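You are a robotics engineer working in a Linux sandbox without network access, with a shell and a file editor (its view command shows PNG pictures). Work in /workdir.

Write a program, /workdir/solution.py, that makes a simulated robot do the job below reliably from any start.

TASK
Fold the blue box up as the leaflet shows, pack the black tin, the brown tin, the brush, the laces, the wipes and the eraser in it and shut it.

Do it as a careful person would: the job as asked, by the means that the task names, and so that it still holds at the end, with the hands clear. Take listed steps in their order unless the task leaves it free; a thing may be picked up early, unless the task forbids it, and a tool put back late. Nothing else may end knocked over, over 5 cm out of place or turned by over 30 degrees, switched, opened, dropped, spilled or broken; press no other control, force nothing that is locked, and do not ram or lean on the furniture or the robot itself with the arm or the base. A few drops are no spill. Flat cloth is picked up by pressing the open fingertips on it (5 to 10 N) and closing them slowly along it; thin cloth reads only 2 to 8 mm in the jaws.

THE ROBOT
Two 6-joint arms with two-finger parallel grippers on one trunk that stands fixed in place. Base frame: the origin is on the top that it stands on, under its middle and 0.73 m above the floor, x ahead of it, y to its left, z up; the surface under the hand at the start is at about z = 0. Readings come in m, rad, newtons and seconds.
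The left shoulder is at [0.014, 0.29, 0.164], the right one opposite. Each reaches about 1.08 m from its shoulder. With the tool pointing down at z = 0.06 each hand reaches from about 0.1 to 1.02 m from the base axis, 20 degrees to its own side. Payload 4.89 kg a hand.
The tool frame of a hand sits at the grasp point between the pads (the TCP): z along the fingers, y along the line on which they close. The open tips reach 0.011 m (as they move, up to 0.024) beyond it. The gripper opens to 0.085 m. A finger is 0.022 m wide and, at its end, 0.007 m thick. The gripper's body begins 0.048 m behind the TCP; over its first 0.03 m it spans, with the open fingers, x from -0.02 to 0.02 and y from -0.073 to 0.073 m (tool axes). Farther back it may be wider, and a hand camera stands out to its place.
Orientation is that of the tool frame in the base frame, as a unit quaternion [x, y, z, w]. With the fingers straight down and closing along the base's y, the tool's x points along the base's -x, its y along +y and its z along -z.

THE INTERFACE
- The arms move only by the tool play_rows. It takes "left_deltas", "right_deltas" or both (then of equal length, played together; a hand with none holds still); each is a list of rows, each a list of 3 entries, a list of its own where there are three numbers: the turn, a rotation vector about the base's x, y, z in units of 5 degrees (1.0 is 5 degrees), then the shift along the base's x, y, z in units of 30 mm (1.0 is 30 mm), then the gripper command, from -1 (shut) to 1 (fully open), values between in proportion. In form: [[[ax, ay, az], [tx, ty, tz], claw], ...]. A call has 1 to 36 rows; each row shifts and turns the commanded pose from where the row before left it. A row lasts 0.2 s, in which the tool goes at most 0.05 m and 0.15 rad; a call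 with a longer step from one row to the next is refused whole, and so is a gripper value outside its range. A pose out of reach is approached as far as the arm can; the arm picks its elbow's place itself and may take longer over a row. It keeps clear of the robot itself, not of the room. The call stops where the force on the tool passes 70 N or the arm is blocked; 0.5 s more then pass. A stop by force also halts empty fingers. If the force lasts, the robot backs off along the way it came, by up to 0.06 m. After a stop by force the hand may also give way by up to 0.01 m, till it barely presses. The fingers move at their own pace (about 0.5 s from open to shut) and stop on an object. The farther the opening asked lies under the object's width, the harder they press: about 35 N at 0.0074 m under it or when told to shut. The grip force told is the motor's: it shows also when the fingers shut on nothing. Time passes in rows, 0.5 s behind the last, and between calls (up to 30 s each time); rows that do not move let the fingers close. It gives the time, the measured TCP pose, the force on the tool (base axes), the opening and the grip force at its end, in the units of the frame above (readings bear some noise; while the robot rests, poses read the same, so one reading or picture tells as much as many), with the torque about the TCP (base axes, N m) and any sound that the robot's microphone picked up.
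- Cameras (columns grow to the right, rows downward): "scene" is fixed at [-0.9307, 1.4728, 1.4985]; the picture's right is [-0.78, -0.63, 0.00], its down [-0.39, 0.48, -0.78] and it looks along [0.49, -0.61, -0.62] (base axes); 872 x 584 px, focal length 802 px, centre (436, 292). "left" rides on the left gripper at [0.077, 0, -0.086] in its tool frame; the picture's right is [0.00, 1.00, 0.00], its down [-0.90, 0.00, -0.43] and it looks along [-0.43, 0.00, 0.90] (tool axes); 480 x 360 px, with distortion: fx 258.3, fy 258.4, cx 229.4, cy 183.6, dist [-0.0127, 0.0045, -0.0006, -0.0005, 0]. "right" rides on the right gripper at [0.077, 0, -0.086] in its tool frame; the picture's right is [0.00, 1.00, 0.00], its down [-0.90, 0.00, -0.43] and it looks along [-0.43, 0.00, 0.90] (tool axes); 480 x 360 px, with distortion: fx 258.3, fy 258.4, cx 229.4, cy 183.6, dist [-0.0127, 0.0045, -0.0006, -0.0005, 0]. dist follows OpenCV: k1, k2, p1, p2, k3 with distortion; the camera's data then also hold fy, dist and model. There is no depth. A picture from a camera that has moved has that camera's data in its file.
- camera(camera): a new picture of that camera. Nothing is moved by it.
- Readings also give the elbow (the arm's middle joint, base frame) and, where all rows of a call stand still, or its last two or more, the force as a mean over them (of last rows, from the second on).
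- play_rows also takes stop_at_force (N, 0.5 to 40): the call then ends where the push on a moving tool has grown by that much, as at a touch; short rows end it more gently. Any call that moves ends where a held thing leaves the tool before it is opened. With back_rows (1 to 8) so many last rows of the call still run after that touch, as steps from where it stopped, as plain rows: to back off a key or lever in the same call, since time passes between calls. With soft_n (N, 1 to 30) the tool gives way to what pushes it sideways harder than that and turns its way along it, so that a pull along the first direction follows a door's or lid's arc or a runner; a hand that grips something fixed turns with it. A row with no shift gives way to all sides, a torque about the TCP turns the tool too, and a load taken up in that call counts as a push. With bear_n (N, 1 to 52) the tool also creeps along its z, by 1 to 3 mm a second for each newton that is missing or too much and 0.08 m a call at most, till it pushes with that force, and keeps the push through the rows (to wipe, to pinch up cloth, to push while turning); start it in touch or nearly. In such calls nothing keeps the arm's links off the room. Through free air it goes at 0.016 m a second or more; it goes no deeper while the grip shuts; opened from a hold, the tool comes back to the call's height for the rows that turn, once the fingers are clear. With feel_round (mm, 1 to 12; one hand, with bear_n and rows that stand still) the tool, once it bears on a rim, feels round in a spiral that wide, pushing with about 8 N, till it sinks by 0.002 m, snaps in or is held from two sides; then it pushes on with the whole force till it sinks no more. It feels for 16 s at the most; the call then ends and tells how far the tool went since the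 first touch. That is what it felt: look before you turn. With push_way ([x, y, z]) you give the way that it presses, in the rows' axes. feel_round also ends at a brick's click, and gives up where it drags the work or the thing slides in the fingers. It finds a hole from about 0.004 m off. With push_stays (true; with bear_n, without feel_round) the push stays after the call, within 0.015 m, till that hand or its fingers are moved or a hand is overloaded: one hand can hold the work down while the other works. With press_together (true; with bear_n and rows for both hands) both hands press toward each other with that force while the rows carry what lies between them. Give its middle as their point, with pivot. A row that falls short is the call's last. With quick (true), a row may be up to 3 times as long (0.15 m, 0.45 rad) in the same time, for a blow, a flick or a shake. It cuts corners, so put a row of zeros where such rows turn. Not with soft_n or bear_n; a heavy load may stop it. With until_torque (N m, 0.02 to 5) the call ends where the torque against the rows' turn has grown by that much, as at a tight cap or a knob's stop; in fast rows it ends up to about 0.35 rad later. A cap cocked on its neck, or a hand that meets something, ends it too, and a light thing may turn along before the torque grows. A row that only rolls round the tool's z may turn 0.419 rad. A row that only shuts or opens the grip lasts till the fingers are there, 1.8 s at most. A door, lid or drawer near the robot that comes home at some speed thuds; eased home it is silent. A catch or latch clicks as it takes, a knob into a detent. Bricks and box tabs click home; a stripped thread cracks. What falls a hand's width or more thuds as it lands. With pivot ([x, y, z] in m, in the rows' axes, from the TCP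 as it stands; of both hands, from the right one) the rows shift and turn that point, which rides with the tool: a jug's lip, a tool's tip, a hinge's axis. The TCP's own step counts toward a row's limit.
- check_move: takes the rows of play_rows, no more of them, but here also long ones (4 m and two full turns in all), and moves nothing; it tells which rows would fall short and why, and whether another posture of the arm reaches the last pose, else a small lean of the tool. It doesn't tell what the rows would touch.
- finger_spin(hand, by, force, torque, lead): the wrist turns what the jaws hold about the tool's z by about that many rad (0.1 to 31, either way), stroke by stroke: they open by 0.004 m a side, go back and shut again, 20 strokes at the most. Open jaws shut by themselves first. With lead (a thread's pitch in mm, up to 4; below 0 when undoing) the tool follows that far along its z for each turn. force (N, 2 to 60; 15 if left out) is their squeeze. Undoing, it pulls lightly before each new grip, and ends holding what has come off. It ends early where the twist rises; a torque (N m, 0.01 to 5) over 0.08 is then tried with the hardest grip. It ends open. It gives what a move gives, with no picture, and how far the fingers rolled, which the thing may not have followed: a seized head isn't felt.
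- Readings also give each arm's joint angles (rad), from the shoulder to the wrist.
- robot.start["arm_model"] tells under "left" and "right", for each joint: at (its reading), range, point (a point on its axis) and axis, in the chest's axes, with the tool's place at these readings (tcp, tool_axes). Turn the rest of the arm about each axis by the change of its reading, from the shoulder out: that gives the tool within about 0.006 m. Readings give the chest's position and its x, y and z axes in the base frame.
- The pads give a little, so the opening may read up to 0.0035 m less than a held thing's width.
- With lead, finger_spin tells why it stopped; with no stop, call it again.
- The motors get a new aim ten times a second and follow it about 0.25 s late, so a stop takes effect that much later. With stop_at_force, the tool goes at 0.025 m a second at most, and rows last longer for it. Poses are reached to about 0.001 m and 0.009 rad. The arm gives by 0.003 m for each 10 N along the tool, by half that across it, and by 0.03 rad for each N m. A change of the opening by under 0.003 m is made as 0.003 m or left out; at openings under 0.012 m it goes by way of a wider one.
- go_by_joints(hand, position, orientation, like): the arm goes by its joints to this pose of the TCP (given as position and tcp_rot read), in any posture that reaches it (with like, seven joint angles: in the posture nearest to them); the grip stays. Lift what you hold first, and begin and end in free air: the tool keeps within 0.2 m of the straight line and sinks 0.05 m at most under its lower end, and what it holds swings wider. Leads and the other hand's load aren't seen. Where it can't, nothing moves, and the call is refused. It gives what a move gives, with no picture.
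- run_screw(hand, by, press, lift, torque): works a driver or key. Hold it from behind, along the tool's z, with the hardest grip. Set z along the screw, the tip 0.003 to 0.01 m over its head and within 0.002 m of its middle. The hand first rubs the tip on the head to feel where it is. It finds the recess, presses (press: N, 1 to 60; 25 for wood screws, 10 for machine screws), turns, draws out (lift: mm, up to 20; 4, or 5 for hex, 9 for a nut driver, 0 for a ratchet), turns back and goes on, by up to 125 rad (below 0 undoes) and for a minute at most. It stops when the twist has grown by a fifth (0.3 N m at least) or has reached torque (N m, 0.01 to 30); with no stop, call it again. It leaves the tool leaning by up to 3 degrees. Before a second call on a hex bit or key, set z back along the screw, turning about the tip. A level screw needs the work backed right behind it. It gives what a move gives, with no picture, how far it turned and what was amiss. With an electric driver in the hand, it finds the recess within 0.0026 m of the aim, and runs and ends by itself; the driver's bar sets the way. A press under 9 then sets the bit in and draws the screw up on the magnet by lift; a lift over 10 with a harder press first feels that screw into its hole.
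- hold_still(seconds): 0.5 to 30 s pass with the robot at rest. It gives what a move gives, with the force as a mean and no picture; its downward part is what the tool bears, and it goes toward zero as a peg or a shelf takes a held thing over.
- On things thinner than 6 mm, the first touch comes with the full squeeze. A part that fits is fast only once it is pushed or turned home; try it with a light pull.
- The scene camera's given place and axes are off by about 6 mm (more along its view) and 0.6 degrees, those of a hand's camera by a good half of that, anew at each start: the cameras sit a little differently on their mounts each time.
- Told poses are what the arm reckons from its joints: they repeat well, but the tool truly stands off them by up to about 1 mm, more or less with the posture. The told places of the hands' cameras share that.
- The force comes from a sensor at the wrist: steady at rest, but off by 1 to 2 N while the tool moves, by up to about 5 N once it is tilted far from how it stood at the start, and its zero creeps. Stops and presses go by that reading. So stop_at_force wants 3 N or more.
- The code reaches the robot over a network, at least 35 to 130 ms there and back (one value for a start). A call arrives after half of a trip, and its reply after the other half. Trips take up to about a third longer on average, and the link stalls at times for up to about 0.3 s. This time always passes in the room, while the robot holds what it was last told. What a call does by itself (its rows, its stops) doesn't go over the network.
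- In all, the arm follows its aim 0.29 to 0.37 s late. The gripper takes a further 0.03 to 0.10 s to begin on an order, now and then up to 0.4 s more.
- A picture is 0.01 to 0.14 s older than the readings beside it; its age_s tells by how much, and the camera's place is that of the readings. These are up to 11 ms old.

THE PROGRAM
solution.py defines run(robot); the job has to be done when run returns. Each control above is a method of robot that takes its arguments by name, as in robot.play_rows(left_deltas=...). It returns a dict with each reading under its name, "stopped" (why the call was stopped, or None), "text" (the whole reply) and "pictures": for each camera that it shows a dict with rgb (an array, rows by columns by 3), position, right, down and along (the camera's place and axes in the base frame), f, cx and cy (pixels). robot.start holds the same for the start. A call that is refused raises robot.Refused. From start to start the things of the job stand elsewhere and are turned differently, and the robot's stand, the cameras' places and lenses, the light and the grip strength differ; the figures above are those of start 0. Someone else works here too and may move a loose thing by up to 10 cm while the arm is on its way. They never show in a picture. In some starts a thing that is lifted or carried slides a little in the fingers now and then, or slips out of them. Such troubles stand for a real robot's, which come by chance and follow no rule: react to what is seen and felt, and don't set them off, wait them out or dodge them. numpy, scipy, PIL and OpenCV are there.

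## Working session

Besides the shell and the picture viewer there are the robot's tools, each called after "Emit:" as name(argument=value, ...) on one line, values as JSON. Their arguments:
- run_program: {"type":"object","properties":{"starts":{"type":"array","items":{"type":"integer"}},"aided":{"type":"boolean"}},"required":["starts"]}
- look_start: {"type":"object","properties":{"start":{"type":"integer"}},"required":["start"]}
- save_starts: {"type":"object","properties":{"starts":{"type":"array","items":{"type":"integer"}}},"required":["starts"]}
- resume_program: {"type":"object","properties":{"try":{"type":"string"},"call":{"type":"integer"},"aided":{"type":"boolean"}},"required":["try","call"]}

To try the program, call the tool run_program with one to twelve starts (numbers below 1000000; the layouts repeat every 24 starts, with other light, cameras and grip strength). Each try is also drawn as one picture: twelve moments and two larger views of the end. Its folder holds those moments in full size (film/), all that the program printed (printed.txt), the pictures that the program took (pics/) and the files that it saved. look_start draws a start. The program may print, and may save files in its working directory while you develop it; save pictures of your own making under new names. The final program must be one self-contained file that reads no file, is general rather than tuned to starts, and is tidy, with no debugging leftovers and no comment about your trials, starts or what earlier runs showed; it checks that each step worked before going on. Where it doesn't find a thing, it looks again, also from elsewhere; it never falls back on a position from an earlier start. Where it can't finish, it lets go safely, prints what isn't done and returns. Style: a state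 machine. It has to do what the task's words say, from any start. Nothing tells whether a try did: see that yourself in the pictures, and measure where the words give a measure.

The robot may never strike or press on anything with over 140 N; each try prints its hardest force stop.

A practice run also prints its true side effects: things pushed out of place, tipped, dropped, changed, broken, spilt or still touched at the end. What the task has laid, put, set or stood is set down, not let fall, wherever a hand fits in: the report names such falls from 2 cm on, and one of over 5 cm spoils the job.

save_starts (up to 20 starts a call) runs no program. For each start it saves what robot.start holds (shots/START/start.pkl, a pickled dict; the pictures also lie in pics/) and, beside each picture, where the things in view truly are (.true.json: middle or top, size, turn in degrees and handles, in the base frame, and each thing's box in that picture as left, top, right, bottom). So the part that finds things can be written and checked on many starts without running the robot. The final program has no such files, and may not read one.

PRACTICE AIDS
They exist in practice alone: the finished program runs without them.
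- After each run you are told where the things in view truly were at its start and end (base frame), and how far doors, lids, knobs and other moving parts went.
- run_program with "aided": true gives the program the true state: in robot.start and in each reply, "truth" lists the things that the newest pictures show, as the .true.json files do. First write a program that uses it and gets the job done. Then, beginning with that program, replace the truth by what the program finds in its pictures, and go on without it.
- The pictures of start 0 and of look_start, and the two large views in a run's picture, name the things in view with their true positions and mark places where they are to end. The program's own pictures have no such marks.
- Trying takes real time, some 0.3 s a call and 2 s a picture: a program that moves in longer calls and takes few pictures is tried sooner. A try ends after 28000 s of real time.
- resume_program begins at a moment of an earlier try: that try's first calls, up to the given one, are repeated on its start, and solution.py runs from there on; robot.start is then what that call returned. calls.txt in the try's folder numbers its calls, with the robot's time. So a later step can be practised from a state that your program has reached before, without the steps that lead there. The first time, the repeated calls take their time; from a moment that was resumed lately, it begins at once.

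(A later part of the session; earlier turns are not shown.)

```bash
cd /workdir && cat src/c_room.py; sed -n 1,330p src/d_plans.py
```

```text
# ---------------------------------------------------------------------------------------------
# Room to move. Hands and arms are covered with balls (rows of x, y, z, radius).

ARM_BASE = np.array([0.06, -0.42, 0.164])
FOOT, WIDE_FOOT = 0.075, 0.11
TABLE_BACK, TABLE_SIDE = -0.025, -0.48
CAMERA, CAMERA_BALL = np.array([0.077, 0.0, -0.086]), 0.023
LEAFLET_HALF, LEAFLET_DEPTH, LEAFLET_TOP, LEAFLET_LEAN = 0.21, 0.193, 0.265, 30.0
RESTS = {"A": [Pose((0.27, 0.31, 0.24), -90.0), Pose((0.36, 0.44, 0.33), -45.0)],
         "B": [Pose((0.28, -0.29, 0.2), 90.0), Pose((0.36, -0.44, 0.33), 45.0)]}


def other(hand):
    return "B" if hand == "A" else "A"


def hand_balls(pose):
    """The balls of a hand; the first four are its fingertips."""
    half = pose.width / 2
    balls = [(x, s * (half + 0.005), 0.005, 0.005) for x in (-0.007, 0.007) for s in (-1, 1)]
    for s in (-1, 1):
        balls += [(x, s * (half + 0.0065), h, 0.007) for x in (-0.005, 0.005) for h in (0.014, 0.028)]
        balls += [(0, s * (0.9 * half + 0.016), 0.054, 0.016), (0, s * (0.25 * half + 0.042), 0.088, 0.021),
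                  (0.08, s * 0.018, 0.122, CAMERA_BALL)]
    balls += [(-0.04, 0, 0.12, 0.02), (0, 0, 0.11, 0.04), (0, 0, 0.16, 0.044), (0, 0, 0.21, 0.048)]
    balls = np.array(balls)
    local = balls[:, :3] * (1, 1, -1) + (0, 0, pose.lever[2])
    return np.c_[pose.tcp + local @ pose.axes.T, balls[:, 3]]


def arm_swing(wrist):
    """The first joint's angle for a wrist point, told from arm B's base."""
    return math.degrees(math.atan2(wrist[1], wrist[0]) - math.asin(0.134 / max(math.hypot(*wrist[:2]), 0.135)))


def unwound(hand, pose):
    """The same pose, with the yaw that keeps the last joint nearest the middle of its range."""
    side = -1.0 if hand == "A" else 1.0
    swing = side * arm_swing((pose.tcp - 0.242 * pose.axes[:, 2]) * (1, side, 1) - ARM_BASE)
    return pose.but(yaw=swing + wrap(pose.yaw - swing))


def arm_balls(hand, pose):
    """The balls of an arm (the first eight are its upper arm), and how well it reaches the pose (m)."""
    flip = np.array([1.0, -1.0 if hand == "A" else 1.0, 1.0])
    axes = pose.axes * flip[:, None] * flip
    wrist = pose.tcp * flip - 0.242 * axes[:, 2] - ARM_BASE
    radius = math.hypot(wrist[0], wrist[1])
    swing = arm_swing(wrist)
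    ahead, across = heading(swing), heading(swing + 90)
    link = (axes[:, 2] @ ahead) * UP - axes[2, 2] * ahead
    knuckle = wrist - 0.0997 * link / np.linalg.norm(link)
    out, high = knuckle @ ahead, knuckle[2]
    span = math.hypot(out, high)
    raised = math.atan2(out, high) - math.acos(min(1.0, (0.425 ** 2 + span ** 2 - 0.392 ** 2) / (0.85 * span)))
    elbow = 0.425 * (math.sin(raised) * ahead + math.cos(raised) * UP)
    parts = np.linspace(0, 1, 8)[:, None]
    points = np.concatenate([0.131 * across + parts * (elbow + 0.007 * across),
                             (elbow + 0.007 * across) * (1 - parts) + (knuckle - 0.127 * across) * parts,
                             [knuckle - 0.06 * across, knuckle, (knuckle + wrist) / 2, wrist]])
    radii = [0.06] + [0.052] * 6 + [0.06, 0.058] + [0.043] * 6 + [0.05] * 5
    roll = abs(pose.yaw * flip[1] - swing)
    reach = min(span - 0.15, 0.79 - span, radius - 0.19, ARM_BASE[0] + points[7, 0] + 0.26, (178 - roll) / 400,
                (86 - swing) / 400)
    return np.c_[(ARM_BASE + points) * flip, radii], reach


def body_balls(fingers, arm):
    """The balls that the other arm has to keep off: those of a hand and its arm, and a wide one at the shoulder."""
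    return np.concatenate([fingers, arm, [(*arm[0, :3], 0.085)]])


def own_gap(balls, shoulder):
    """How far a hand's and its wrist's balls stay off the room that the robot keeps free round their arm's base."""
    base = ARM_BASE * (1, -np.sign(shoulder[1]), 1)
    spare = 0.085 + 1.32 * balls[:, 3]
    return min((np.linalg.norm(balls[:, :3] - shoulder, axis=1) - spare + 0.02 * (balls[:, 3] == CAMERA_BALL)).min(),
               (post_distance(balls[:, :3], base[0], base[1], 0.0, base[2]) - spare).min())


@lru_cache(maxsize=8)
def resting_balls(hand, pose):
    return body_balls(hand_balls(pose), arm_balls(hand, pose)[0])


def ball_gap(a, b):
    return float((np.linalg.norm(a[:, None, :3] - b[None, :, :3], axis=2) - a[:, None, 3] - b[None, :, 3]).min())


def robot_distance(points, foot=FOOT):
    """How far points are from the camera mast and from the arms' bases, whose radius is foot."""
    return np.min([post_distance(points, 0, 0, 0.05, 0.045), post_distance(points, 0, 0, 0.018, 2.0),
                   block_distance(points, (-0.13, -0.027, 0.09), (0.07, 0.027, 0.112)),
                   post_distance(points, ARM_BASE[0], ARM_BASE[1], foot, 0.23),
                   post_distance(points, ARM_BASE[0], -ARM_BASE[1], foot, 0.23)], axis=0)


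@dataclass(frozen=True)
class Room:
    """What stands on the table, and what has been learnt about it.

    The leaflet's frame lies on its foot line, with x pointing behind it. items holds the items' places, kinds
    the way that each lies, and fallen those that have left the fingers. load is the grasp in which one is
    carried, barred holds hands and poses that they could not reach, and retry counts the failures of the task in hand.
    """
    leaflet: Place = None
    carton: Carton = None
    items: dict = field(default_factory=dict)
    kinds: dict = field(default_factory=KINDS.copy)
    fallen: frozenset = frozenset()
    load: "Grasp" = None
    barred: tuple = ()
    retry: int = 0

    def varied(self, choices):
        """Choices in their order, or, where that has failed twice, in another one."""
        order = np.random.default_rng(self.retry).permutation(len(choices))
        return choices if self.retry < 2 else [choices[index] for index in order]

    def but(self, **changes):
        return replace(self, **changes)

    def bare(self):
        return Room(self.leaflet, barred=self.barred)

    def without(self, *names):
        return self.but(items={name: place for name, place in self.items.items() if name not in names})

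    def having(self, items):
        return self.but(items={**self.items, **items})

    def bars(self, hand, pose):
        return any(pose.apart(barred) < 0.04 for owner, barred in self.barred if owner == hand)

    def encloses(self, place):
        """Whether a place lies on the box's floor."""
        x, y, _ = np.abs(self.carton.place.local(place.at(0, 0))) if self.carton else np.ones(3)
        return x < FLOOR_X and y < FLOOR_Y

    def distance(self, points):
        """How far points are from the leaflet, the items and the box."""
        gaps = [np.full(len(points), 1.0)]
        if self.leaflet:
            u, v, z = self.leaflet.local(points).T
            face = arc(1.0, LEAFLET_LEAN)[1] * z - arc(1.0, LEAFLET_LEAN)[0] * u
            beside = np.abs(v) - LEAFLET_HALF
            front = np.max([face, -u, z - LEAFLET_TOP, u - LEAFLET_DEPTH], axis=0)
            gaps.append(np.where((front > 0) & (beside > 0), np.hypot(front, beside), np.maximum(front, beside)))
        gaps += [item_distance(points, self.kinds[name], place) for name, place in self.items.items()]
        if self.carton:
            gaps.append(self.carton.distance(points))
        return np.min(gaps, axis=0)

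    def level(self, kind, place):
        """The height of what an item would lie on at a place."""
        under = [self.kinds[name].height for name, lying in self.items.items()
                 if item_distance(kind.rim(place), self.kinds[name], lying).min() < -0.002]
        return CARD * self.encloses(place) + max(under, default=0.0)

    def gap(self, beside=None, **poses):
        """The least clearance or reach to spare (m) of hands at poses.

        A hand that is not given stands at the pose beside, or else at its farthest rest. A barred pose is a last resort.
        """
        gaps, bodies = [], []
        for hand in "AB":
            if hand not in poses:
                bodies.append(resting_balls(hand, beside or RESTS[hand][-1]))
                continue
            pose = poses[hand]
            fingers = hand_balls(pose)
            arm, reach = arm_balls(hand, pose)
            load = [self.load.balls(pose)] if self.load and hand == "B" else []
            balls, upper = np.concatenate([fingers, arm[3:], *load]), fingers[fingers[:, 3] > 0.01]
            near = np.minimum(robot_distance(balls[:, :3]), self.distance(balls[:, :3])) - balls[:, 3]
            gaps += [reach, near.min(), (upper[:, 2] - upper[:, 3]).min(), ball_gap(fingers, arm[:8]),
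                     own_gap(np.concatenate([fingers, arm[16:]]), arm[0, :3]),
                     max(pose.point[0] - TABLE_BACK, pose.point[2] * 10), 0.001 if self.bars(hand, pose) else 1.0]
            bodies.append(body_balls(fingers, arm))
        return float(min(ball_gap(*bodies) - 0.008, *gaps))

    def least_gap(self, moments, floor=-1.0, beside=None):
        """The least gap over moments (each a dict of poses); it gives up below floor."""
        least = 1.0
        for poses in moments:
            least = min(least, self.gap(beside, **poses))
            if least < floor:
                break
        return least

    def carton_gap(self, carton):
        """Clearance of the box. Card that lies flat passes under the robot's feet; raised card keeps well off them."""
        rim = carton.rim()
        raised = rim[rim[:, 2] > 0.012]
        return float(np.r_[self.but(carton=None).distance(rim), robot_distance(raised, WIDE_FOOT)].min())


def best_of(choices, gap_of, enough):
    """The first choice with enough clearance, or else the one with the most; gives (choice, gap)."""
    best, most = None, -1.0
    for choice in choices:
        gap = gap_of(choice, most)
        if gap > most:
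            best, most = choice, gap
        if most >= enough:
            break
    return best, most


def routes(hand, start, goal):
    """Ways from one pose to another: up, across (straight or through open room) and down."""
    low = max(start.point[2], goal.point[2])
    for z in [low] + [z for z in (0.1, 0.15, 0.22, 0.3, 0.36) if z > low + 0.01]:
        a, b = start.at_height(z), goal.at_height(z)
        yield [a, b, goal]
        yield [a, b.but(yaw=a.yaw, lean=a.lean), b, goal]
        yield [a, a.but(yaw=b.yaw, lean=b.lean), b, goal]
        for x, y in ((0.22, 0.12), (0.27, 0.24), (0.33, 0.33)):
            via = a.but(point=(x, y if hand == "A" else -y, z), lean=(0.0, 0.0, 0.0))
            yield [a, via, via.but(yaw=b.yaw), b, goal]


def sighting(hand, target, yaw, height, tilt=10.0, width=0.0):
    """A pose that holds the hand's camera at a height, with a target in the middle of its free view."""
    pose = Pose((0, 0, 0), yaw, heading(yaw) * tilt, width)
    eye = np.array([target[0], target[1], height]) - heading(yaw) * height * math.tan(math.radians(11 - tilt))
    return unwound(hand, pose.but(point=eye - pose.axes @ (CAMERA - pose.lever)))


def sight_gap(hand, pose, target):
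    """How far the line from a hand's camera to a target stays off the robot."""
    line = np.linspace(pose.tcp + pose.axes @ CAMERA, (target[0], target[1], 0.02), 16)
    return min(robot_distance(line).min(), ball_gap(np.c_[line, np.full(16, 0.017)], arm_balls(hand, pose)[0][:16]))


# ---------------------------------------------------------------------------------------------
# The hands' work on the box. Each piece is a procedure that runs on the robot or as a rehearsal.
# Creases spring back, so they are bent well beyond their angle and kept there for a while.

ENOUGH, LEAST = 0.01, 0.003
ABOVE = 0.1
SET_TIME = 8.0
GENTLE = 0.007
SIDE_GIVE = 0.0003


class Rehearsal:
    """Stands in for the robot, and notes the poses that a piece of work goes through."""

    def __init__(self):
        self.aim, self.moments = {}, []

    def go(self, step=None, rest=None, guard=None, **ways):
        ways = {hand: [way] if isinstance(way, Pose) else list(way) for hand, way in ways.items()}
        count = max(map(len, ways.values()))
        for leg in {0, count // 2, count - 1} if count > 3 else range(count):
            self.aim = {**self.aim, **{hand: way[min(leg, len(way) - 1)] for hand, way in ways.items()}}
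            self.moments.append(self.aim)
        self.aim = {**self.aim, **{hand: way[-1] for hand, way in ways.items()}}

    approach = go

    def travel(self, hand, pose):
        self.go(**{hand: pose})

    def grip(self, hand, width):
        self.go(**{hand: self.aim[hand].opened(width)})

    def bear(self, hand, pose, _):
        self.go(**{hand: pose})

    def heard(self, _):
        return True

    def measured(self, hand):
        return self.aim[hand]

    def opening(self, hand):
        return self.aim[hand].width

    def force(self, hand):
        return np.zeros(3)

    def ignore(self, *_):
        pass

    sync = wait = require = ignore


def rehearse(work, box):
    rehearsal = Rehearsal()
    work(rehearsal, box)
    return rehearsal.moments


def facing(hand, box, degrees):
    """A hand's yaw, given against the box, within the range of its last joint."""
    middle = 45 if hand == "B" else -45
    return box.yaw + middle + wrap(degrees - middle)


def lift_off(rig, hand):
    rig.go(**{hand: rig.aim[hand].at_height(ABOVE)})


def hold_down(rig, hand, pose, brace=(0.0, 0.0, 0.0)):
    """Press the card onto the table with both fingertips, with no sideways force but that to brace it with."""
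    rig.go(**{hand: pose.at_height(0.015)})
    rig.sync(hand)
    free, down = rig.force(hand), pose.at_height(-0.01)
    rig.go(**{hand: down}, step=0.006, rest=1)
    push = rig.force(hand) - free
    rig.require(push[2] > 10, "the card is not held down")
    rig.go(**{hand: down.shifted(SIDE_GIVE * (push + brace) * (1, 1, 0))}, rest=1)


def pinch(rig, hand, pose, shut=0.0):
    """Come down over a wall and shut the fingers on it. A hard grip would lift the front wall's tabs."""
    rig.go(**{hand: pose.backed(0.04)})
    rig.sync(hand)
    rig.go(**{hand: pose}, step=0.015, guard=20)
    rig.grip(hand, shut)
    rig.require(0.001 < rig.opening(hand) - shut < 0.006, "the card is not in the fingers")


def let_go(rig, hand, width):
    rig.grip(hand, width)
    back = rig.aim[hand].backed(0.04)
    rig.go(**{hand: [back, back.at_height(max(ABOVE, back.point[2]))]})


def pusher(hand, box, hinge, outward):
    """Poses of the shut fingers, by their face toward a hinge: out from it, height and lean."""
    yaw = facing(hand, box, hinge.yaw - box.yaw + 180 * outward)
    return lambda out, height, lean=0.0: Pose(hinge.at(out, 0.0, height), yaw, hinge.way(0) * lean, 0.0,
                                              (-FINGER_HALF if outward else FINGER_HALF, 0.0))


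@dataclass(frozen=True)
class Crease:
    """How to bend a flat panel: its length, how hard (m) and how far its edge is prised up, and
    at what radius and to what angle it is then pushed."""
    panel: str
    length: float
    squeeze: float
    prised: int
    radius: float
    top: float


def prise(rig, hand, at, crease):
    """Press on the edge of a flat panel and take it up along its arc, till a finger fits under it."""
    start, radius = crease.length + 0.006, crease.length - crease.squeeze
    rig.go(**{hand: at(start, 0.007, -3)})
    rig.sync(hand)
    rig.go(**{hand: at(start, 0.0025, -3)}, step=0.003)
    rig.go(**{hand: at(start, -0.0012, -3)}, step=0.0005, rest=1)
    table = rig.measured(hand).point[2]
    rig.require(table < 0.0022, "the finger stands on the card")
    rig.go(**{hand: [at(start, table + 0.0006, -3), at(radius, table + 0.0006, -3)]}, step=0.003)
    way = [arc(radius, angle) for angle in range(5, crease.prised + 1, 5)]
    rig.go(**{hand: [at(out, up + table - 0.001, -3) for out, up in way]}, step=0.01)
    rig.wait(2.0)
    rig.go(**{hand: [at(start, way[-1][1] + 0.004, -3), at(start, 0.004, -3)]}, step=0.01)


def fold_panel(rig, box, crease, hand, along, outward, depth, aside, twist, lean):
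    """One hand holds the card down while the other turns a flat panel up and over."""
    panel, holder = PANELS[crease.panel], other(hand)
    hinge = box.frame(*panel.hinge, panel.out)
    at = pusher(hand, box, hinge.frame(0.0, along), outward)
    hold = Pose(hinge.at(-depth, aside, ABOVE), facing(holder, box, panel.out + twist), hinge.way(180) * lean, 0.06)
    rig.approach(**{holder: hold, hand: at(crease.length + 0.006, ABOVE, -3)})
    hold_down(rig, holder, hold, 4.0 * hinge.way(0))
    prise(rig, hand, at, crease)
    edge = [arc(crease.length, angle) for angle in range(20, 81, 10)]
    rig.go(**{hand: [at(out + CARD / 2, max(0.004, up - 0.014)) for out, up in edge]}, step=0.01)
    way = [at(crease.radius * c + CARD / 2 * s, crease.radius * s + CARD / 2 * (1 - c))
           for c, s in (arc(1.0, angle) for angle in np.linspace(90, crease.top, 7))]
    rig.go(**{hand: way}, step=0.01)
    rig.wait(SET_TIME)
    clear = crease.length * (0.5 if crease.top > 120 else 0.9)
    rig.go(**{hand: way[::-1] + [at(clear, crease.length - 0.012), at(clear, ABOVE)]}, step=0.02)
    lift_off(rig, holder)


def panel_folds(crease, alongs, depths):
    return [partial(fold_panel, crease=crease, hand=hand, along=along, outward=outward, depth=depth, aside=along + off,
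                    twist=twist, lean=lean)
            for twist, lean in ((0, 10), (180, 10), (0, -6)) for off in (0.0, 0.03, -0.03) for depth in depths
            for along in alongs for outward in (True, False) for hand in "AB"]


def side_folds(panel):
    return panel_folds(Crease(panel, 0.053, 0.006, 40, 0.0395, 138), (0.0, 0.03, -0.03, 0.055, -0.055, 0.068, -0.068),
                       (0.157, 0.19, 0.23, 0.13))


def wing_folds(panel, along):
    return panel_folds(Crease(panel, 0.045, 0.006, 40, 0.033, 160), (0.0, along), (0.142, 0.17))


def inner_wall_folds():
    return panel_folds(Crease("wall top", 0.0577, 0.0047, 50, 0.041, 106), (0.0, 0.025, -0.025, 0.088),
                       (0.185, 0.155, 0.13, 0.11))


def flap_folds():
    return panel_folds(Crease("flap", 0.045, 0.006, 40, 0.033, 104), (-0.03, -0.055, 0.0), (0.128, 0.15))


def side_pinch(hand, box, sx, y, lean=0.0, flip=0, slant=8.0):
    """The open hand over a side wall that slants outward."""
    return Pose(box.at(sx * (FLOOR_X + 0.0005 * slant), y, 0.03), facing(hand, box, (90 if hand == "B" else -90) + flip),
                box.way(0) * slant * sx + box.way(90) * lean, 0.04)


def front_pinch(hand, box, x, flip=0):
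    """The open hand over the finished front wall."""
    return Pose(box.at(x, -0.083, 0.035), facing(hand, box, flip), width=0.03)


def inner_pinch(hand, box, x, flip=0):
    """The open hand over the inner wall, while the front wall still lies flat."""
    return Pose(box.at(x, -0.146, 0.029), facing(hand, box, flip), width=0.075)


def fold_ear(rig, box, sx, sy, lean, away):
    """One hand keeps the side wall upright while the other turns its ear in."""
    hand = "A" if sy > 0 else "B"
    holder = other(hand)

    def at(angle, gap=0.0):
        c, s = arc(1.0, angle)
        off = CARD / 2 + gap + 0.013 * abs(c) + FINGER_HALF * abs(s)
        return Pose(box.at(sx * (0.111 - 0.036 * s + off * c), sy * (0.0835 + 0.036 * c + off * s), 0.028),
                    box.yaw - 90 * sy, box.way(90) * sy * lean * max(0.0, angle - 60) / 90)

    hold = side_pinch(holder, box, sx, -sy * 0.055, -sy * away)
    rig.approach(**{holder: hold.backed(0.07), hand: at(0, 0.012).at_height(ABOVE)})
    pinch(rig, holder, hold)
    for start in (0, -20, -40):
        rig.go(**{hand: at(start, 0.012).at_height(0.065)})
        with suppress(Bump):
            rig.go(**{hand: at(start, 0.012)}, step=0.015, guard=12)
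            break
    else:
        raise Trouble("the fingers do not get behind the ear")
    rig.sync(hand)
    rig.go(**{hand: [at(a) for a in np.linspace(start, 152, 12)]}, step=0.012)
    rig.wait(SET_TIME)
    rig.go(**{hand: [at(a) for a in np.linspace(152, 75, 5)] + [at(75).at_height(ABOVE)]}, step=0.02)
    let_go(rig, holder, hold.width)


def ear_folds(sx, sy):
    return [partial(fold_ear, sx=sx, sy=sy, lean=lean, away=away) for lean, away in ((12, 0), (0, 12), (12, 12), (20, 6))]


def floor_hold(box, x, lean):
    return Pose(box.at(x, 0.048, ABOVE), box.yaw - 90, box.way(90) * lean, 0.03)


def raise_front_wall(rig, box, x, lean):
    """Take the inner wall and lead it along the front wall's arc."""
    def at(angle, z, width=0.0):
        out, up = arc(0.0595, angle)
        return Pose(box.at(x, -FLOOR_Y - out, z + up), box.yaw, width=width)

    hold = floor_hold(box, x, lean)
    rig.approach(A=hold, B=at(0, ABOVE, 0.075))
    hold_down(rig, "A", hold)
    pinch(rig, "B", at(0, 0.029, 0.075))
    rig.go(B=[at(a, 0.017) for a in range(10, 91, 10)], step=0.01)
    rig.wait(SET_TIME)
    rig.grip("B", 0.075)
    rig.go(B=rig.aim["B"].at_height(0.14))
    lift_off(rig, "A")


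def lock_front_wall(rig, box, x, lean):
    """Roll the inner wall over the ears, squeeze it to the front wall and press its tabs home."""
    def inner(y, z):
        return Pose(box.at(-0.02, y, z), box.yaw, width=0.03, offset=(0.0, 0.015))

    def outer(width):
        return Pose(box.at(-0.02, max(-0.0895, -0.083 - width / 2), 0.017 + width / 2), box.yaw, width=width,
                    offset=(0.0, -width / 2))

    def on_top(y, z):
        return Pose(box.at(0.075, y, z), box.yaw - 180, box.way(0) * 20)

    def ease(pose):
        """The creases yield slowly: go on only when they have followed."""
        rig.go(B=pose, step=0.002, rest=2)
        for _ in range(5):
            if rig.force("B")[2] > 12 or rig.opening("B") > pose.width + 0.004:
                rig.wait(1.5)

    def press(y, depth, seconds):
        rig.go(A=on_top(y, 0.066), rest=1)
        rig.sync("A")
        rig.bear("A", on_top(y, 0.057), depth * (UP + 0.17 * box.way(0)))
        rig.wait(seconds)
        rig.go(A=on_top(y, 0.066), step=0.01)

    hold = floor_hold(box, x, lean)
    rig.approach(A=hold, B=inner(-0.165, 0.14))
    hold_down(rig, "A", hold)
    rig.go(B=inner(-0.165, 0.085))
    rig.sync("B")
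    rig.go(B=[inner(-0.1, 0.088), inner(-0.075, 0.088), inner(-0.064, 0.078), inner(-0.061, 0.066)], step=0.008)
    for z in (0.058, 0.051, 0.044, 0.038, 0.032):
        ease(inner(-0.061, z))
    for width in (0.026, 0.022, 0.018, 0.014, GENTLE):
        ease(outer(width))
    rig.require(rig.opening("B") < 0.012, "the inner wall is not against the front wall")
    lift_off(rig, "A")
    rig.go(A=[Pose(box.at(0.1, 0.06, ABOVE), box.yaw - 180), on_top(-0.08, ABOVE)])
    for y in (-0.08, -0.078, -0.082):
        press(y, 0.016, 2.0)
        if rig.heard("click"):
            break
        rig.grip("B", 0.0)
        rig.grip("B", GENTLE)
    press(-0.0775, 0.019, SET_TIME)
    lift_off(rig, "A")
    rig.require(rig.heard("click"), "the tabs have not clicked home")
    let_go(rig, "B", 0.03)


def front_works(work):
    return [partial(work, x=x, lean=lean) for x in (0.0, 0.025, -0.025) for lean in (14, 22)]


def shut_lid(rig, box, tilt):
    """Raise the back wall by the flap, push the lid over, tuck the flap in and press the lid down."""
    def flap(angle, width=0.0):
        lean = min(angle, 40)
        return Pose(box.at(0.0, FLOOR_Y + arc(0.2175, angle)[0] - arc(0.025, lean)[1],
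                           CARD / 2 + arc(0.2175, angle)[1] + arc(0.025, lean)[0]), box.yaw, box.way(-90) * lean, width)

    def behind(y, z):
        return Pose(box.at(0.0, y, z), box.yaw, box.way(0) * tilt, offset=(0.0, -0.013))

    def on_lid(angle, along, width=0.0):
        c, s = arc(1.0, angle)
        return Pose(box.at(0.0, FLOOR_Y - along * s + 0.002 * c, 0.0545 + along * c + 0.002 * s), box.yaw,
                    box.way(90) * np.interp(angle, [0, 10, 70], [0, 20, 33]), width,
                    (0.0, -width / 2 - np.interp(angle, [0, 20, 55], [0.013, 0.009, 0.0])))

    def tucker(y, z):
        return Pose(box.at(0.0, y, z), box.yaw + 90, box.way(-90) * 6 + box.way(0) * tilt, 0.0, (-FINGER_HALF, 0.0))

    hold = front_pinch("B", box, 0.04)
    rig.approach(B=hold.at_height(ABOVE), A=flap(0, 0.07).at_height(ABOVE))
    pinch(rig, "B", hold, GENTLE)
    pinch(rig, "A", flap(0, 0.07))
    rig.go(A=[flap(a) for a in range(5, 76, 5)], step=0.02)
    rig.wait(3.0)
    rig.go(A=[flap(a) for a in range(70, 44, -5)], step=0.02)
    rig.grip("A", 0.07)
    rig.go(A=[rig.aim["A"].backed(0.04), behind(0.24, 0.22), behind(0.325, 0.18), behind(0.325, 0.075)])
```

```bash
cd /workdir && sed -n 331,710p src/d_plans.py
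```

```text
    rig.go(A=[behind(FLOOR_Y + arc(0.2165, a)[0] + 0.002, arc(0.2165, a)[1] - 0.014) for a in range(25, 91, 5)], step=0.02)
    rig.go(A=[on_lid(a, 0.148) for a in range(5, 31, 5)], step=0.02)
    rig.grip("B", hold.width)
    rig.go(B=[hold.at_height(0.07), tucker(-0.125, 0.085)])
    rig.go(A=[on_lid(a, 0.148) for a in range(35, 71, 5)], step=0.02)
    rig.go(A=[on_lid(71, 0.148 - width / 2, width) for width in (0.015, 0.03, 0.045, 0.06, 0.075)]
           + [on_lid(73, 0.068, 0.075)], step=0.01, rest=1)
    rig.go(B=[tucker(-0.105, 0.07), tucker(-0.09, 0.066), tucker(-0.078, 0.061), tucker(-0.073, 0.06)], step=0.005, rest=2)
    rig.go(A=rig.aim["A"].shifted(-0.014 * UP), B=tucker(-0.078, 0.06), step=0.002, rest=2)
    rig.go(B=[tucker(-0.1, 0.07), tucker(-0.11, 0.11)], step=0.01)
    rig.go(B=[tucker(-0.044, 0.11), tucker(-0.044, 0.085)])
    rig.go(B=tucker(-0.044, 0.056), step=0.004, rest=2)
    rig.wait(5.0)
    rig.go(A=rig.aim["A"].backed(0.08), B=tucker(-0.044, 0.13))


def drag_box(rig, box, goal, hand, hold, shut):
    """Take the box by a wall and slide it to a place."""
    start = hold(hand, box)
    rig.approach(**{hand: start.backed(0.07)})
    pinch(rig, hand, start, shut)
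    rig.go(**{hand: [hold(hand, box.toward(goal, part)).opened(shut) for part in np.linspace(0.125, 1, 8)]},
           step=0.015, rest=1)
    let_go(rig, hand, start.width)


def drags(carton, goal):
    """The ways to slide the box, by the walls that stand."""
    holds = []
    for sx, side in ((1, "far side"), (-1, "near side")):
        if carton.angle(side) > 60:
            slant = 8.0 if carton.angle(side) < 85 else 0.0
            holds += [(partial(side_pinch, sx=sx, y=y, slant=slant), 0.0) for y in (0.0, 0.045, -0.045)]
    if carton.angle("wall top") > 60:
        holds += [(partial(front_pinch, x=x), GENTLE) for x in (0.0, 0.04, -0.04)]
    if carton.angle("inner wall") > 35 and carton.angle("front wall") < 15:
        holds += [(partial(inner_pinch, x=x), 0.0) for x in (0.0, 0.04, 0.085, -0.04)]
    return [partial(drag_box, goal=goal, hand=hand, hold=partial(hold, flip=flip), shut=shut)
            for hold, shut in holds for flip in (0, 180) for hand in "BA"]


# ---------------------------------------------------------------------------------------------
# Carrying the items.

HOVER = 0.075
KNUCKLE = 0.007
PARK = Place(0.37, -0.37, 0.0)
CLOSE = 0.16


def reaching_gap(room, place, poses, floor):
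    """The clearance for hand B's poses at a place, the lowest first. In the box, the balls overstate its knuckles."""
    tips, spare = hand_balls(poses[0])[:4], KNUCKLE * room.encloses(place)
    return min((room.distance(tips[:, :3]) - tips[:, 3]).min(), room.least_gap([{"B": p} for p in poses], floor - spare) + spare)


@dataclass(frozen=True)
class Grasp:
    """A way for hand B to hold an item: turned against it, and leaning about the closing axis."""
    kind: Kind
    twist: float
    lean: float = 0.0
    play: float = 0.024

    @property
    def span(self):
        return self.kind.width if self.kind.round or self.twist % 180 == 0 else self.kind.length

    def pose(self, place, rise=0.0):
        """The hand, shut on the item."""
        ahead, aside = arc(1.0, self.lean)
        z = max(self.kind.height - 0.004 - 0.008 * ahead, 0.003 + FINGER_HALF * abs(aside)) + rise
        way = place.way(self.twist)
        return unwound("B", Pose(place.at(0, 0, z) - 0.008 * aside * way, place.yaw + self.twist, way * self.lean, self.span))

    def around(self, place):
        """The hand, open round the item."""
        return self.pose(place).opened(min(OPEN, self.span + self.play))

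    def balls(self, pose):
        """The balls of the item, in the hand at a pose."""
        frame = Place(pose.point[0], pose.point[1], pose.yaw - self.twist)
        x, y = self.kind.length / 2 - 0.011, self.kind.width / 2 - 0.011
        return np.array([(*frame.at(i * x, j * y, pose.point[2]), 0.012) for i in (-1, 0, 1) for j in (-1, 1)])

    def taking_gap(self, room, place, floor=-1.0):
        pose = self.around(place)
        return reaching_gap(room, place, [pose, pose.backed(0.035), pose.backed(HOVER), pose.shifted(UP * 0.045)], floor)

    def setting_gap(self, room, place, rise, floor=-1.0):
        pose = self.pose(place, rise).opened(self.span + 0.006)
        return reaching_gap(room, place, [pose, pose.shifted(UP * 0.03), pose.shifted(UP * HOVER)], floor)

    def into(self, slot):
        """The ways round in which the item can be set into a slot from this grasp."""
        kind = self.kind
        if abs(self.lean) > 24 or not kind.round and (self.twist % 180 != 0) != kind.by_ends:
            return []
        return [slot.frame(0.0, 0.0, flip - self.twist * kind.round) for flip in (0, 180)]


def grasps(kind):
    """All ways to hold an item, the plainest first."""
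    twists = range(0, 360, 30) if kind.round else (0, 180, 90, 270) if kind.length < 0.07 else (0, 180)
    leans = [0] + [sign * lean for lean in (12, 24, 34, 42) for sign in (1, -1)]
    return [Grasp(kind, twist, lean, play) for lean in leans for play in (0.024, 0.014) for twist in twists]


def try_slot(rig, box, grasp, flip):
    pose = grasp.pose(grasp.into(box.frame(*astuple(grasp.kind.slot)))[flip], CARD)
    rig.go(B=[pose, pose.shifted(UP * HOVER)])


def packings(kind):
    return [partial(try_slot, grasp=Grasp(kind, 90 * kind.by_ends), flip=flip) for flip in (0, 1)]


def inside_gap(box, kind, place):
    """How far an item stays within the part of the floor that the lid's flaps leave free."""
    return -block_distance(box.local(kind.rim(place)), (-0.098, -0.07, -1.0), (0.098, 0.081, 1.0)).max()


def is_packed(room, name):
    """Whether an item has been set down in the box."""
    return (room.carton.angle("wall top") > 60 and name not in room.fallen
            and inside_gap(room.carton.place, room.kinds[name], room.items[name]) > -0.003)


def free_slot(room, name):
    """An item's slot in the box, or the nearest one that has room, or else one on top of the others."""
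    kind, box, others = room.kinds[name], room.carton.place, room.without(name).but(carton=None)
    reach = (kind.length if kind.by_ends else kind.width) / 2 + 0.014

    def gap_of(slot, _):
        hand = slot.frame(0.0, 0.0, 90 * kind.by_ends)
        fingers = [hand.at(x, y, 0.01) for x in (-FINGER_HALF, 0.0, FINGER_HALF) for y in (-reach, reach)]
        return min(inside_gap(box, kind, slot), others.distance(np.r_[kind.rim(slot), fingers]).min())

    usual = box.frame(*astuple(kind.slot))
    slots = itertools.product(np.arange(-0.08, 0.081, 0.004), np.arange(-0.056, 0.065, 0.004), (0.0, 90.0))
    slot, gap = best_of([usual] + sorted((box.frame(*slot) for slot in slots), key=usual.apart), gap_of, 0.004)
    return slot if gap > 0.001 else box.frame(0.0, 0.005, kind.slot.yaw)


def packing_gap(room, grasp, slot, floor):
    """The hand's clearance from all but the items, whose slots leave room for it."""
    return grasp.setting_gap(room.but(items={}), slot, CARD, floor)


def packing(room, name):
    """The grasp and the slot for packing an item from where it lies; None where there is no room for that."""
    def gap_of(choice, floor):
        grasp, slot = choice
        gap = grasp.taking_gap(room.without(name), room.items[name], max(floor, LEAST))
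        return gap if gap <= max(floor, LEAST) else min(gap, packing_gap(room, grasp, slot, floor))

    slot = free_slot(room, name)
    choices = [(grasp, way) for grasp in grasps(room.kinds[name]) for way in grasp.into(slot)]
    choice, gap = best_of(room.varied(choices), gap_of, 0.006)
    return choice if gap > LEAST else None


def when_packing(room, course, name):
    """The room as it will be when an item's turn comes."""
    box = course[name].place
    before = itertools.takewhile(lambda earlier: earlier != name, KINDS)
    return room.but(carton=course[name]).having({n: box.frame(*astuple(KINDS[n].slot)) for n in before})


def table_reach(room):
    """How far ahead there is sure to be table, by the things that stand on it."""
    reaches = [room.carton.rim()[:, 0].max()] + [place.x + 0.015 for place in room.items.values()]
    return max(reaches + [0.45 if room.leaflet and room.leaflet.x > 0.2 else 0.0])


def table_gap(points, far):
    """How far points stay within the part of the table that is the job's, which reaches ahead to x = far."""
    return -block_distance(points, (TABLE_BACK - 0.03, TABLE_SIDE, -1.0), (far, 1.0, 1.0)).max()


def is_close(room, place, names):
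    return any(place.apart(room.items[name], 0.0) < CLOSE for name in names)


def parking(room, name, far, sweep, course, crowded=()):
    """The grasp and the spot for setting an item aside, not close to the crowded items; None where there is none."""
    kind, others, then = room.kinds[name], room.without(name), when_packing(room, course, name).without(name)
    gaps = {grasp: grasp.taking_gap(others, room.items[name], LEAST) for grasp in room.varied(grasps(kind))}
    takes = [grasp for grasp, gap in gaps.items() if gap > max(LEAST, min(0.007, max(gaps.values()) - 0.002))]
    slot = free_slot(then, name)
    packs = [grasp for grasp in (Grasp(kind, 90 * kind.by_ends + flip, lean) for lean in (0, 12, -12) for flip in (0, 180))
             if any(packing_gap(then, grasp, way, 0.005) > 0.005 for way in grasp.into(slot))]
    spots = itertools.product(np.arange(0.02, far, 0.015), np.arange(TABLE_SIDE, 0.3, 0.015), (0, 90, 45, -45))
    spots = [spot for spot in itertools.starmap(Place, spots) if takes and not is_close(room, spot, crowded)]
    for spot in sorted(spots, key=partial(PARK.apart, lever=0.01)):
        rim = kind.rim(spot)
        if table_gap(rim, far) < 0 or sweep.distance(rim).min() < 0.02 or others.distance(rim).min() < 0.032:
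            continue
        if any(grasp.taking_gap(then, spot, ENOUGH) > ENOUGH for grasp in packs):
            for grasp, goal in itertools.product(takes[:8], (spot, spot.frame(0.0, 0.0, 180))):
                if grasp.setting_gap(others, goal, 0.0, ENOUGH) > ENOUGH:
                    return grasp, goal
    return None


def nudge(rig, _, start, stroke):
    """Push an item along the table with the shut fingers."""
    rig.travel("B", start.backed(0.05))
    rig.go(B=start, step=0.01, guard=8)
    rig.go(B=start.shifted(stroke), step=0.008, guard=15)
    rig.go(B=[start.shifted(0.9 * stroke), start.shifted(0.9 * stroke).backed(0.06)], step=0.02)


def nudging(room, name, far):
    """A push that takes an item to where the hand can grasp it, and that spot; None where there is none."""
    kind, place, others = room.kinds[name], room.items[name], room.without(name)

    def lying_gap(spot):
        rim = kind.rim(spot)
        card = np.linalg.norm(rim[:, None, :2] - room.carton.rim()[:, :2], axis=2).min()
        return min(others.distance(rim).min(), robot_distance(rim).min(), card, table_gap(rim, far + 0.03))

    for length, angle in itertools.product((0.04, 0.07, 0.1, 0.13, 0.16), range(0, 360, 30 if kind.round else 90)):
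        way = place.way(angle)
        spot = place.frame(*arc(length, angle))
        if (min(lying_gap(place.toward(spot, part)) for part in np.linspace(0.2, 1, 5)) < min(ENOUGH, lying_gap(place))
                or not any(grasp.taking_gap(others, spot, ENOUGH) > ENOUGH for grasp in grasps(kind))):
            continue
        half = (kind.width if angle % 180 else kind.length) / 2
        leans = [heading(toward) * lean for lean in (15, 30, 42) for toward in range(0, 360, 30)]
        starts = [unwound("B", Pose(place.at(0, 0, 0.012) - (half + back) * way, place.yaw + angle + twist, lean))
                  for lean in leans for back in (0.02, 0.03) for twist in (0, 180, 90, 270)]

        def gap_of(start, floor):
            gap = room.least_gap([{"B": start}, {"B": start.backed(0.02)}], floor) + 0.003
            work = partial(nudge, start=start, stroke=(length + 0.008) * way)
            return gap if gap <= floor else min(gap, others.least_gap(rehearse(work, None), floor))

        start, gap = best_of(room.varied(starts), gap_of, 0.008)
        if gap > 0.005:
            return partial(nudge, start=start, stroke=(length + 0.008) * way), spot
    return None


def neighbours(room, names):
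    """The other loose items that lie close to the named ones, the closest first."""
    close = [name for name, place in room.items.items()
             if name not in names and not is_packed(room, name) and is_close(room, place, names)]
    return sorted(close, key=lambda name: room.items[name].apart(room.items[names[0]], 0.0))


def in_the_way(room, sweep, course):
    """The loose items that lie where the work will pass, or that cannot be packed from where they lie."""
    return [name for name, kind in room.kinds.items() if name in course and not is_packed(room, name) and (
        sweep.distance(kind.rim(room.items[name])).min() < 0.012 or not packing(when_packing(room, course, name), name))]


# ---------------------------------------------------------------------------------------------
# The order of the work, and where on the table each step is done.


@dataclass(frozen=True)
class Step:
    """A piece of work: its variants, a good place for the box, the angles that it leaves (first that
    which shows that it worked), and whether the hands keep off the walls that already stand."""
    variants: list
    place: Place
    angles: dict = field(default_factory=dict)
    aloof: bool = False

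    def choice(self, room, carton):
        walls = carton.bent(dict.fromkeys(self.angles, 0.0)) if self.aloof else None
        return choose(room.but(carton=walls), self.variants, carton.place)


MIDDLE, WINGS, FRONT = Place(0.2, 0.015, 8.0), Place(0.2, -0.06, 15.0), Place(0.22, -0.09, 0.0)
STEPS = {
    "far side": Step(side_folds("far side"), Place(0.14, 0.13, 5.0), {"far side": 79}, aloof=True),
    "near side": Step(side_folds("near side"), Place(0.2, 0.135, 10.0), {"near side": 79}, aloof=True),
    "far back ear": Step(ear_folds(1, 1), MIDDLE, {"far back ear": 87}),
    "far front ear": Step(ear_folds(1, -1), MIDDLE, {"far front ear": 87}),
    "near back ear": Step(ear_folds(-1, 1), MIDDLE, {"near back ear": 87}),
    "near front ear": Step(ear_folds(-1, -1), MIDDLE, {"near front ear": 87}),
    "inner wall": Step(inner_wall_folds(), MIDDLE, {"inner wall": 56, "wall top": 2}, aloof=True),
    "front wall": Step(front_works(raise_front_wall), MIDDLE, {"front wall": 50, "wall top": 2, "inner wall": 25}),
    "tabs": Step(front_works(lock_front_wall), MIDDLE,
                 {"front wall": 90, "wall top": 90, "inner wall": 90, "far side": 89, "near side": 89}),
    "far wing": Step(wing_folds("far wing", -0.025), WINGS, {"far wing": 91}, aloof=True),
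    "near wing": Step(wing_folds("near wing", 0.025), WINGS, {"near wing": 91}, aloof=True),
    "flap": Step(flap_folds(), FRONT, {"flap": 58}, aloof=True),
    **{name: Step(packings(kind), FRONT) for name, kind in KINDS.items()},
    "lid": Step([partial(shut_lid, tilt=tilt) for tilt in (0, 6, 12)], FRONT, {"lid": 92, "back wall": 88, "flap": 88}),
}


def choose(room, variants, box):
    """The variant of a piece of work that has room at the box's place, and its clearance."""
    return best_of(room.varied(variants), lambda work, floor: room.least_gap(rehearse(work, box), floor), ENOUGH)


def steps_gap(room, carton, names, floor=-1.0):
    """The clearance for some steps, all done where the box lies."""
    least = 1.0
    for name in names:
        angles = STEPS[name].angles
        for part in (0.25, 1.0, 1.6):
            rim = carton.bent(angles, part).rim()
            rim = rim[rim[:, 2] > 0.012]
            least = min([least, *room.distance(rim), *robot_distance(rim, WIDE_FOOT)])
        if least > floor:
            least = min(least, STEPS[name].choice(room, carton)[1])
        if least <= floor:
            break
        carton = carton.bent(angles)
    return least


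def slide_gap(room, carton, goal):
    """The clearance for sliding the box to a place; it may stay as close to things as it starts."""
    gaps = [room.carton_gap(carton.moved(carton.place.toward(goal, part))) for part in np.linspace(0, 1, 6)]
    return min(min(gaps) + max(0.0, ENOUGH - gaps[0]), gaps[-1], choose(room, drags(carton, goal), carton.place)[1])


def workplace(room, carton, names):
    """A place for some steps that the box can be slid to."""
    def gap_of(place, floor):
        gap = steps_gap(room, carton.moved(place), names, floor)
        return gap if gap <= floor or place == carton.place else min(gap, slide_gap(room, carton, place))

    near = STEPS[names[0]].place
    shifts = itertools.product((0, 0.01, -0.01, 0.02, -0.02, 0.035), (0, 0.015, -0.015, 0.03, -0.03), (0, 4, -4))
    places = sorted((Place(near.x + x, near.y + y, near.yaw + yaw) for x, y, yaw in shifts), key=near.apart)
    return best_of([carton.place] + places, gap_of, ENOUGH)[0]


def itinerary(room, names):
    """For each step in its order, the box as it is to lie before that step.

    A flat blank gives no hold, so the first panel is turned up where the blank lies.
    """
    room, carton, names, course, settled = room.bare(), room.carton, list(names), {}, None
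    if not drags(carton, carton.place):
        first, _ = best_of([name for name in ("far side", "inner wall") if name in names],
                           lambda name, floor: steps_gap(room, carton, [name], floor), ENOUGH)
        names.sort(key=lambda name: name != first)
    for index, name in enumerate(names):
        if STEPS[name].place != settled and drags(carton, carton.place):
            settled = STEPS[name].place
            carton = carton.moved(workplace(room, carton, [n for n in names[index:] if STEPS[n].place == settled]))
        course[name] = carton
        carton = carton.bent(STEPS[name].angles)
    return course


class Sweep:
    """The part of the table that the box and the hands will pass over."""

    def __init__(self, room, course):
        self.grid, room, carton = Grid((-0.2, -0.7), (0.7, 0.7), 0.005), room.bare(), room.carton
        free = np.ones(self.grid.xy.shape[:2], np.uint8)
        for name, before in course.items():
            if before.place != carton.place:
                drag, _ = choose(room, drags(carton, before.place), carton.place)
                self.mark(free, drag, carton, carton.moved(before.place))
            self.mark(free, STEPS[name].choice(room, before)[0], before)
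            carton = before.bent(STEPS[name].angles)
        self.map = cv2.distanceTransform(free, cv2.DIST_L2, 5) * self.grid.cell

    def mark(self, free, work, *cartons):
        moments = rehearse(work, cartons[0].place)
        balls = np.concatenate([hand_balls(pose) for poses in moments for pose in poses.values()])
        low = balls[balls[:, 2] - balls[:, 3] < 0.035]
        points = [low[:, :3] + low[:, 3:] * heading(angle) for angle in range(0, 360, 45)]
        cells = self.grid.cells(np.concatenate(points + [carton.rim() for carton in cartons]))
        cv2.fillConvexPoly(free, cv2.convexHull(np.int32(np.round(cells))), 0)

    def distance(self, points):
        return sample(self.map, self.grid.cells(points))
```

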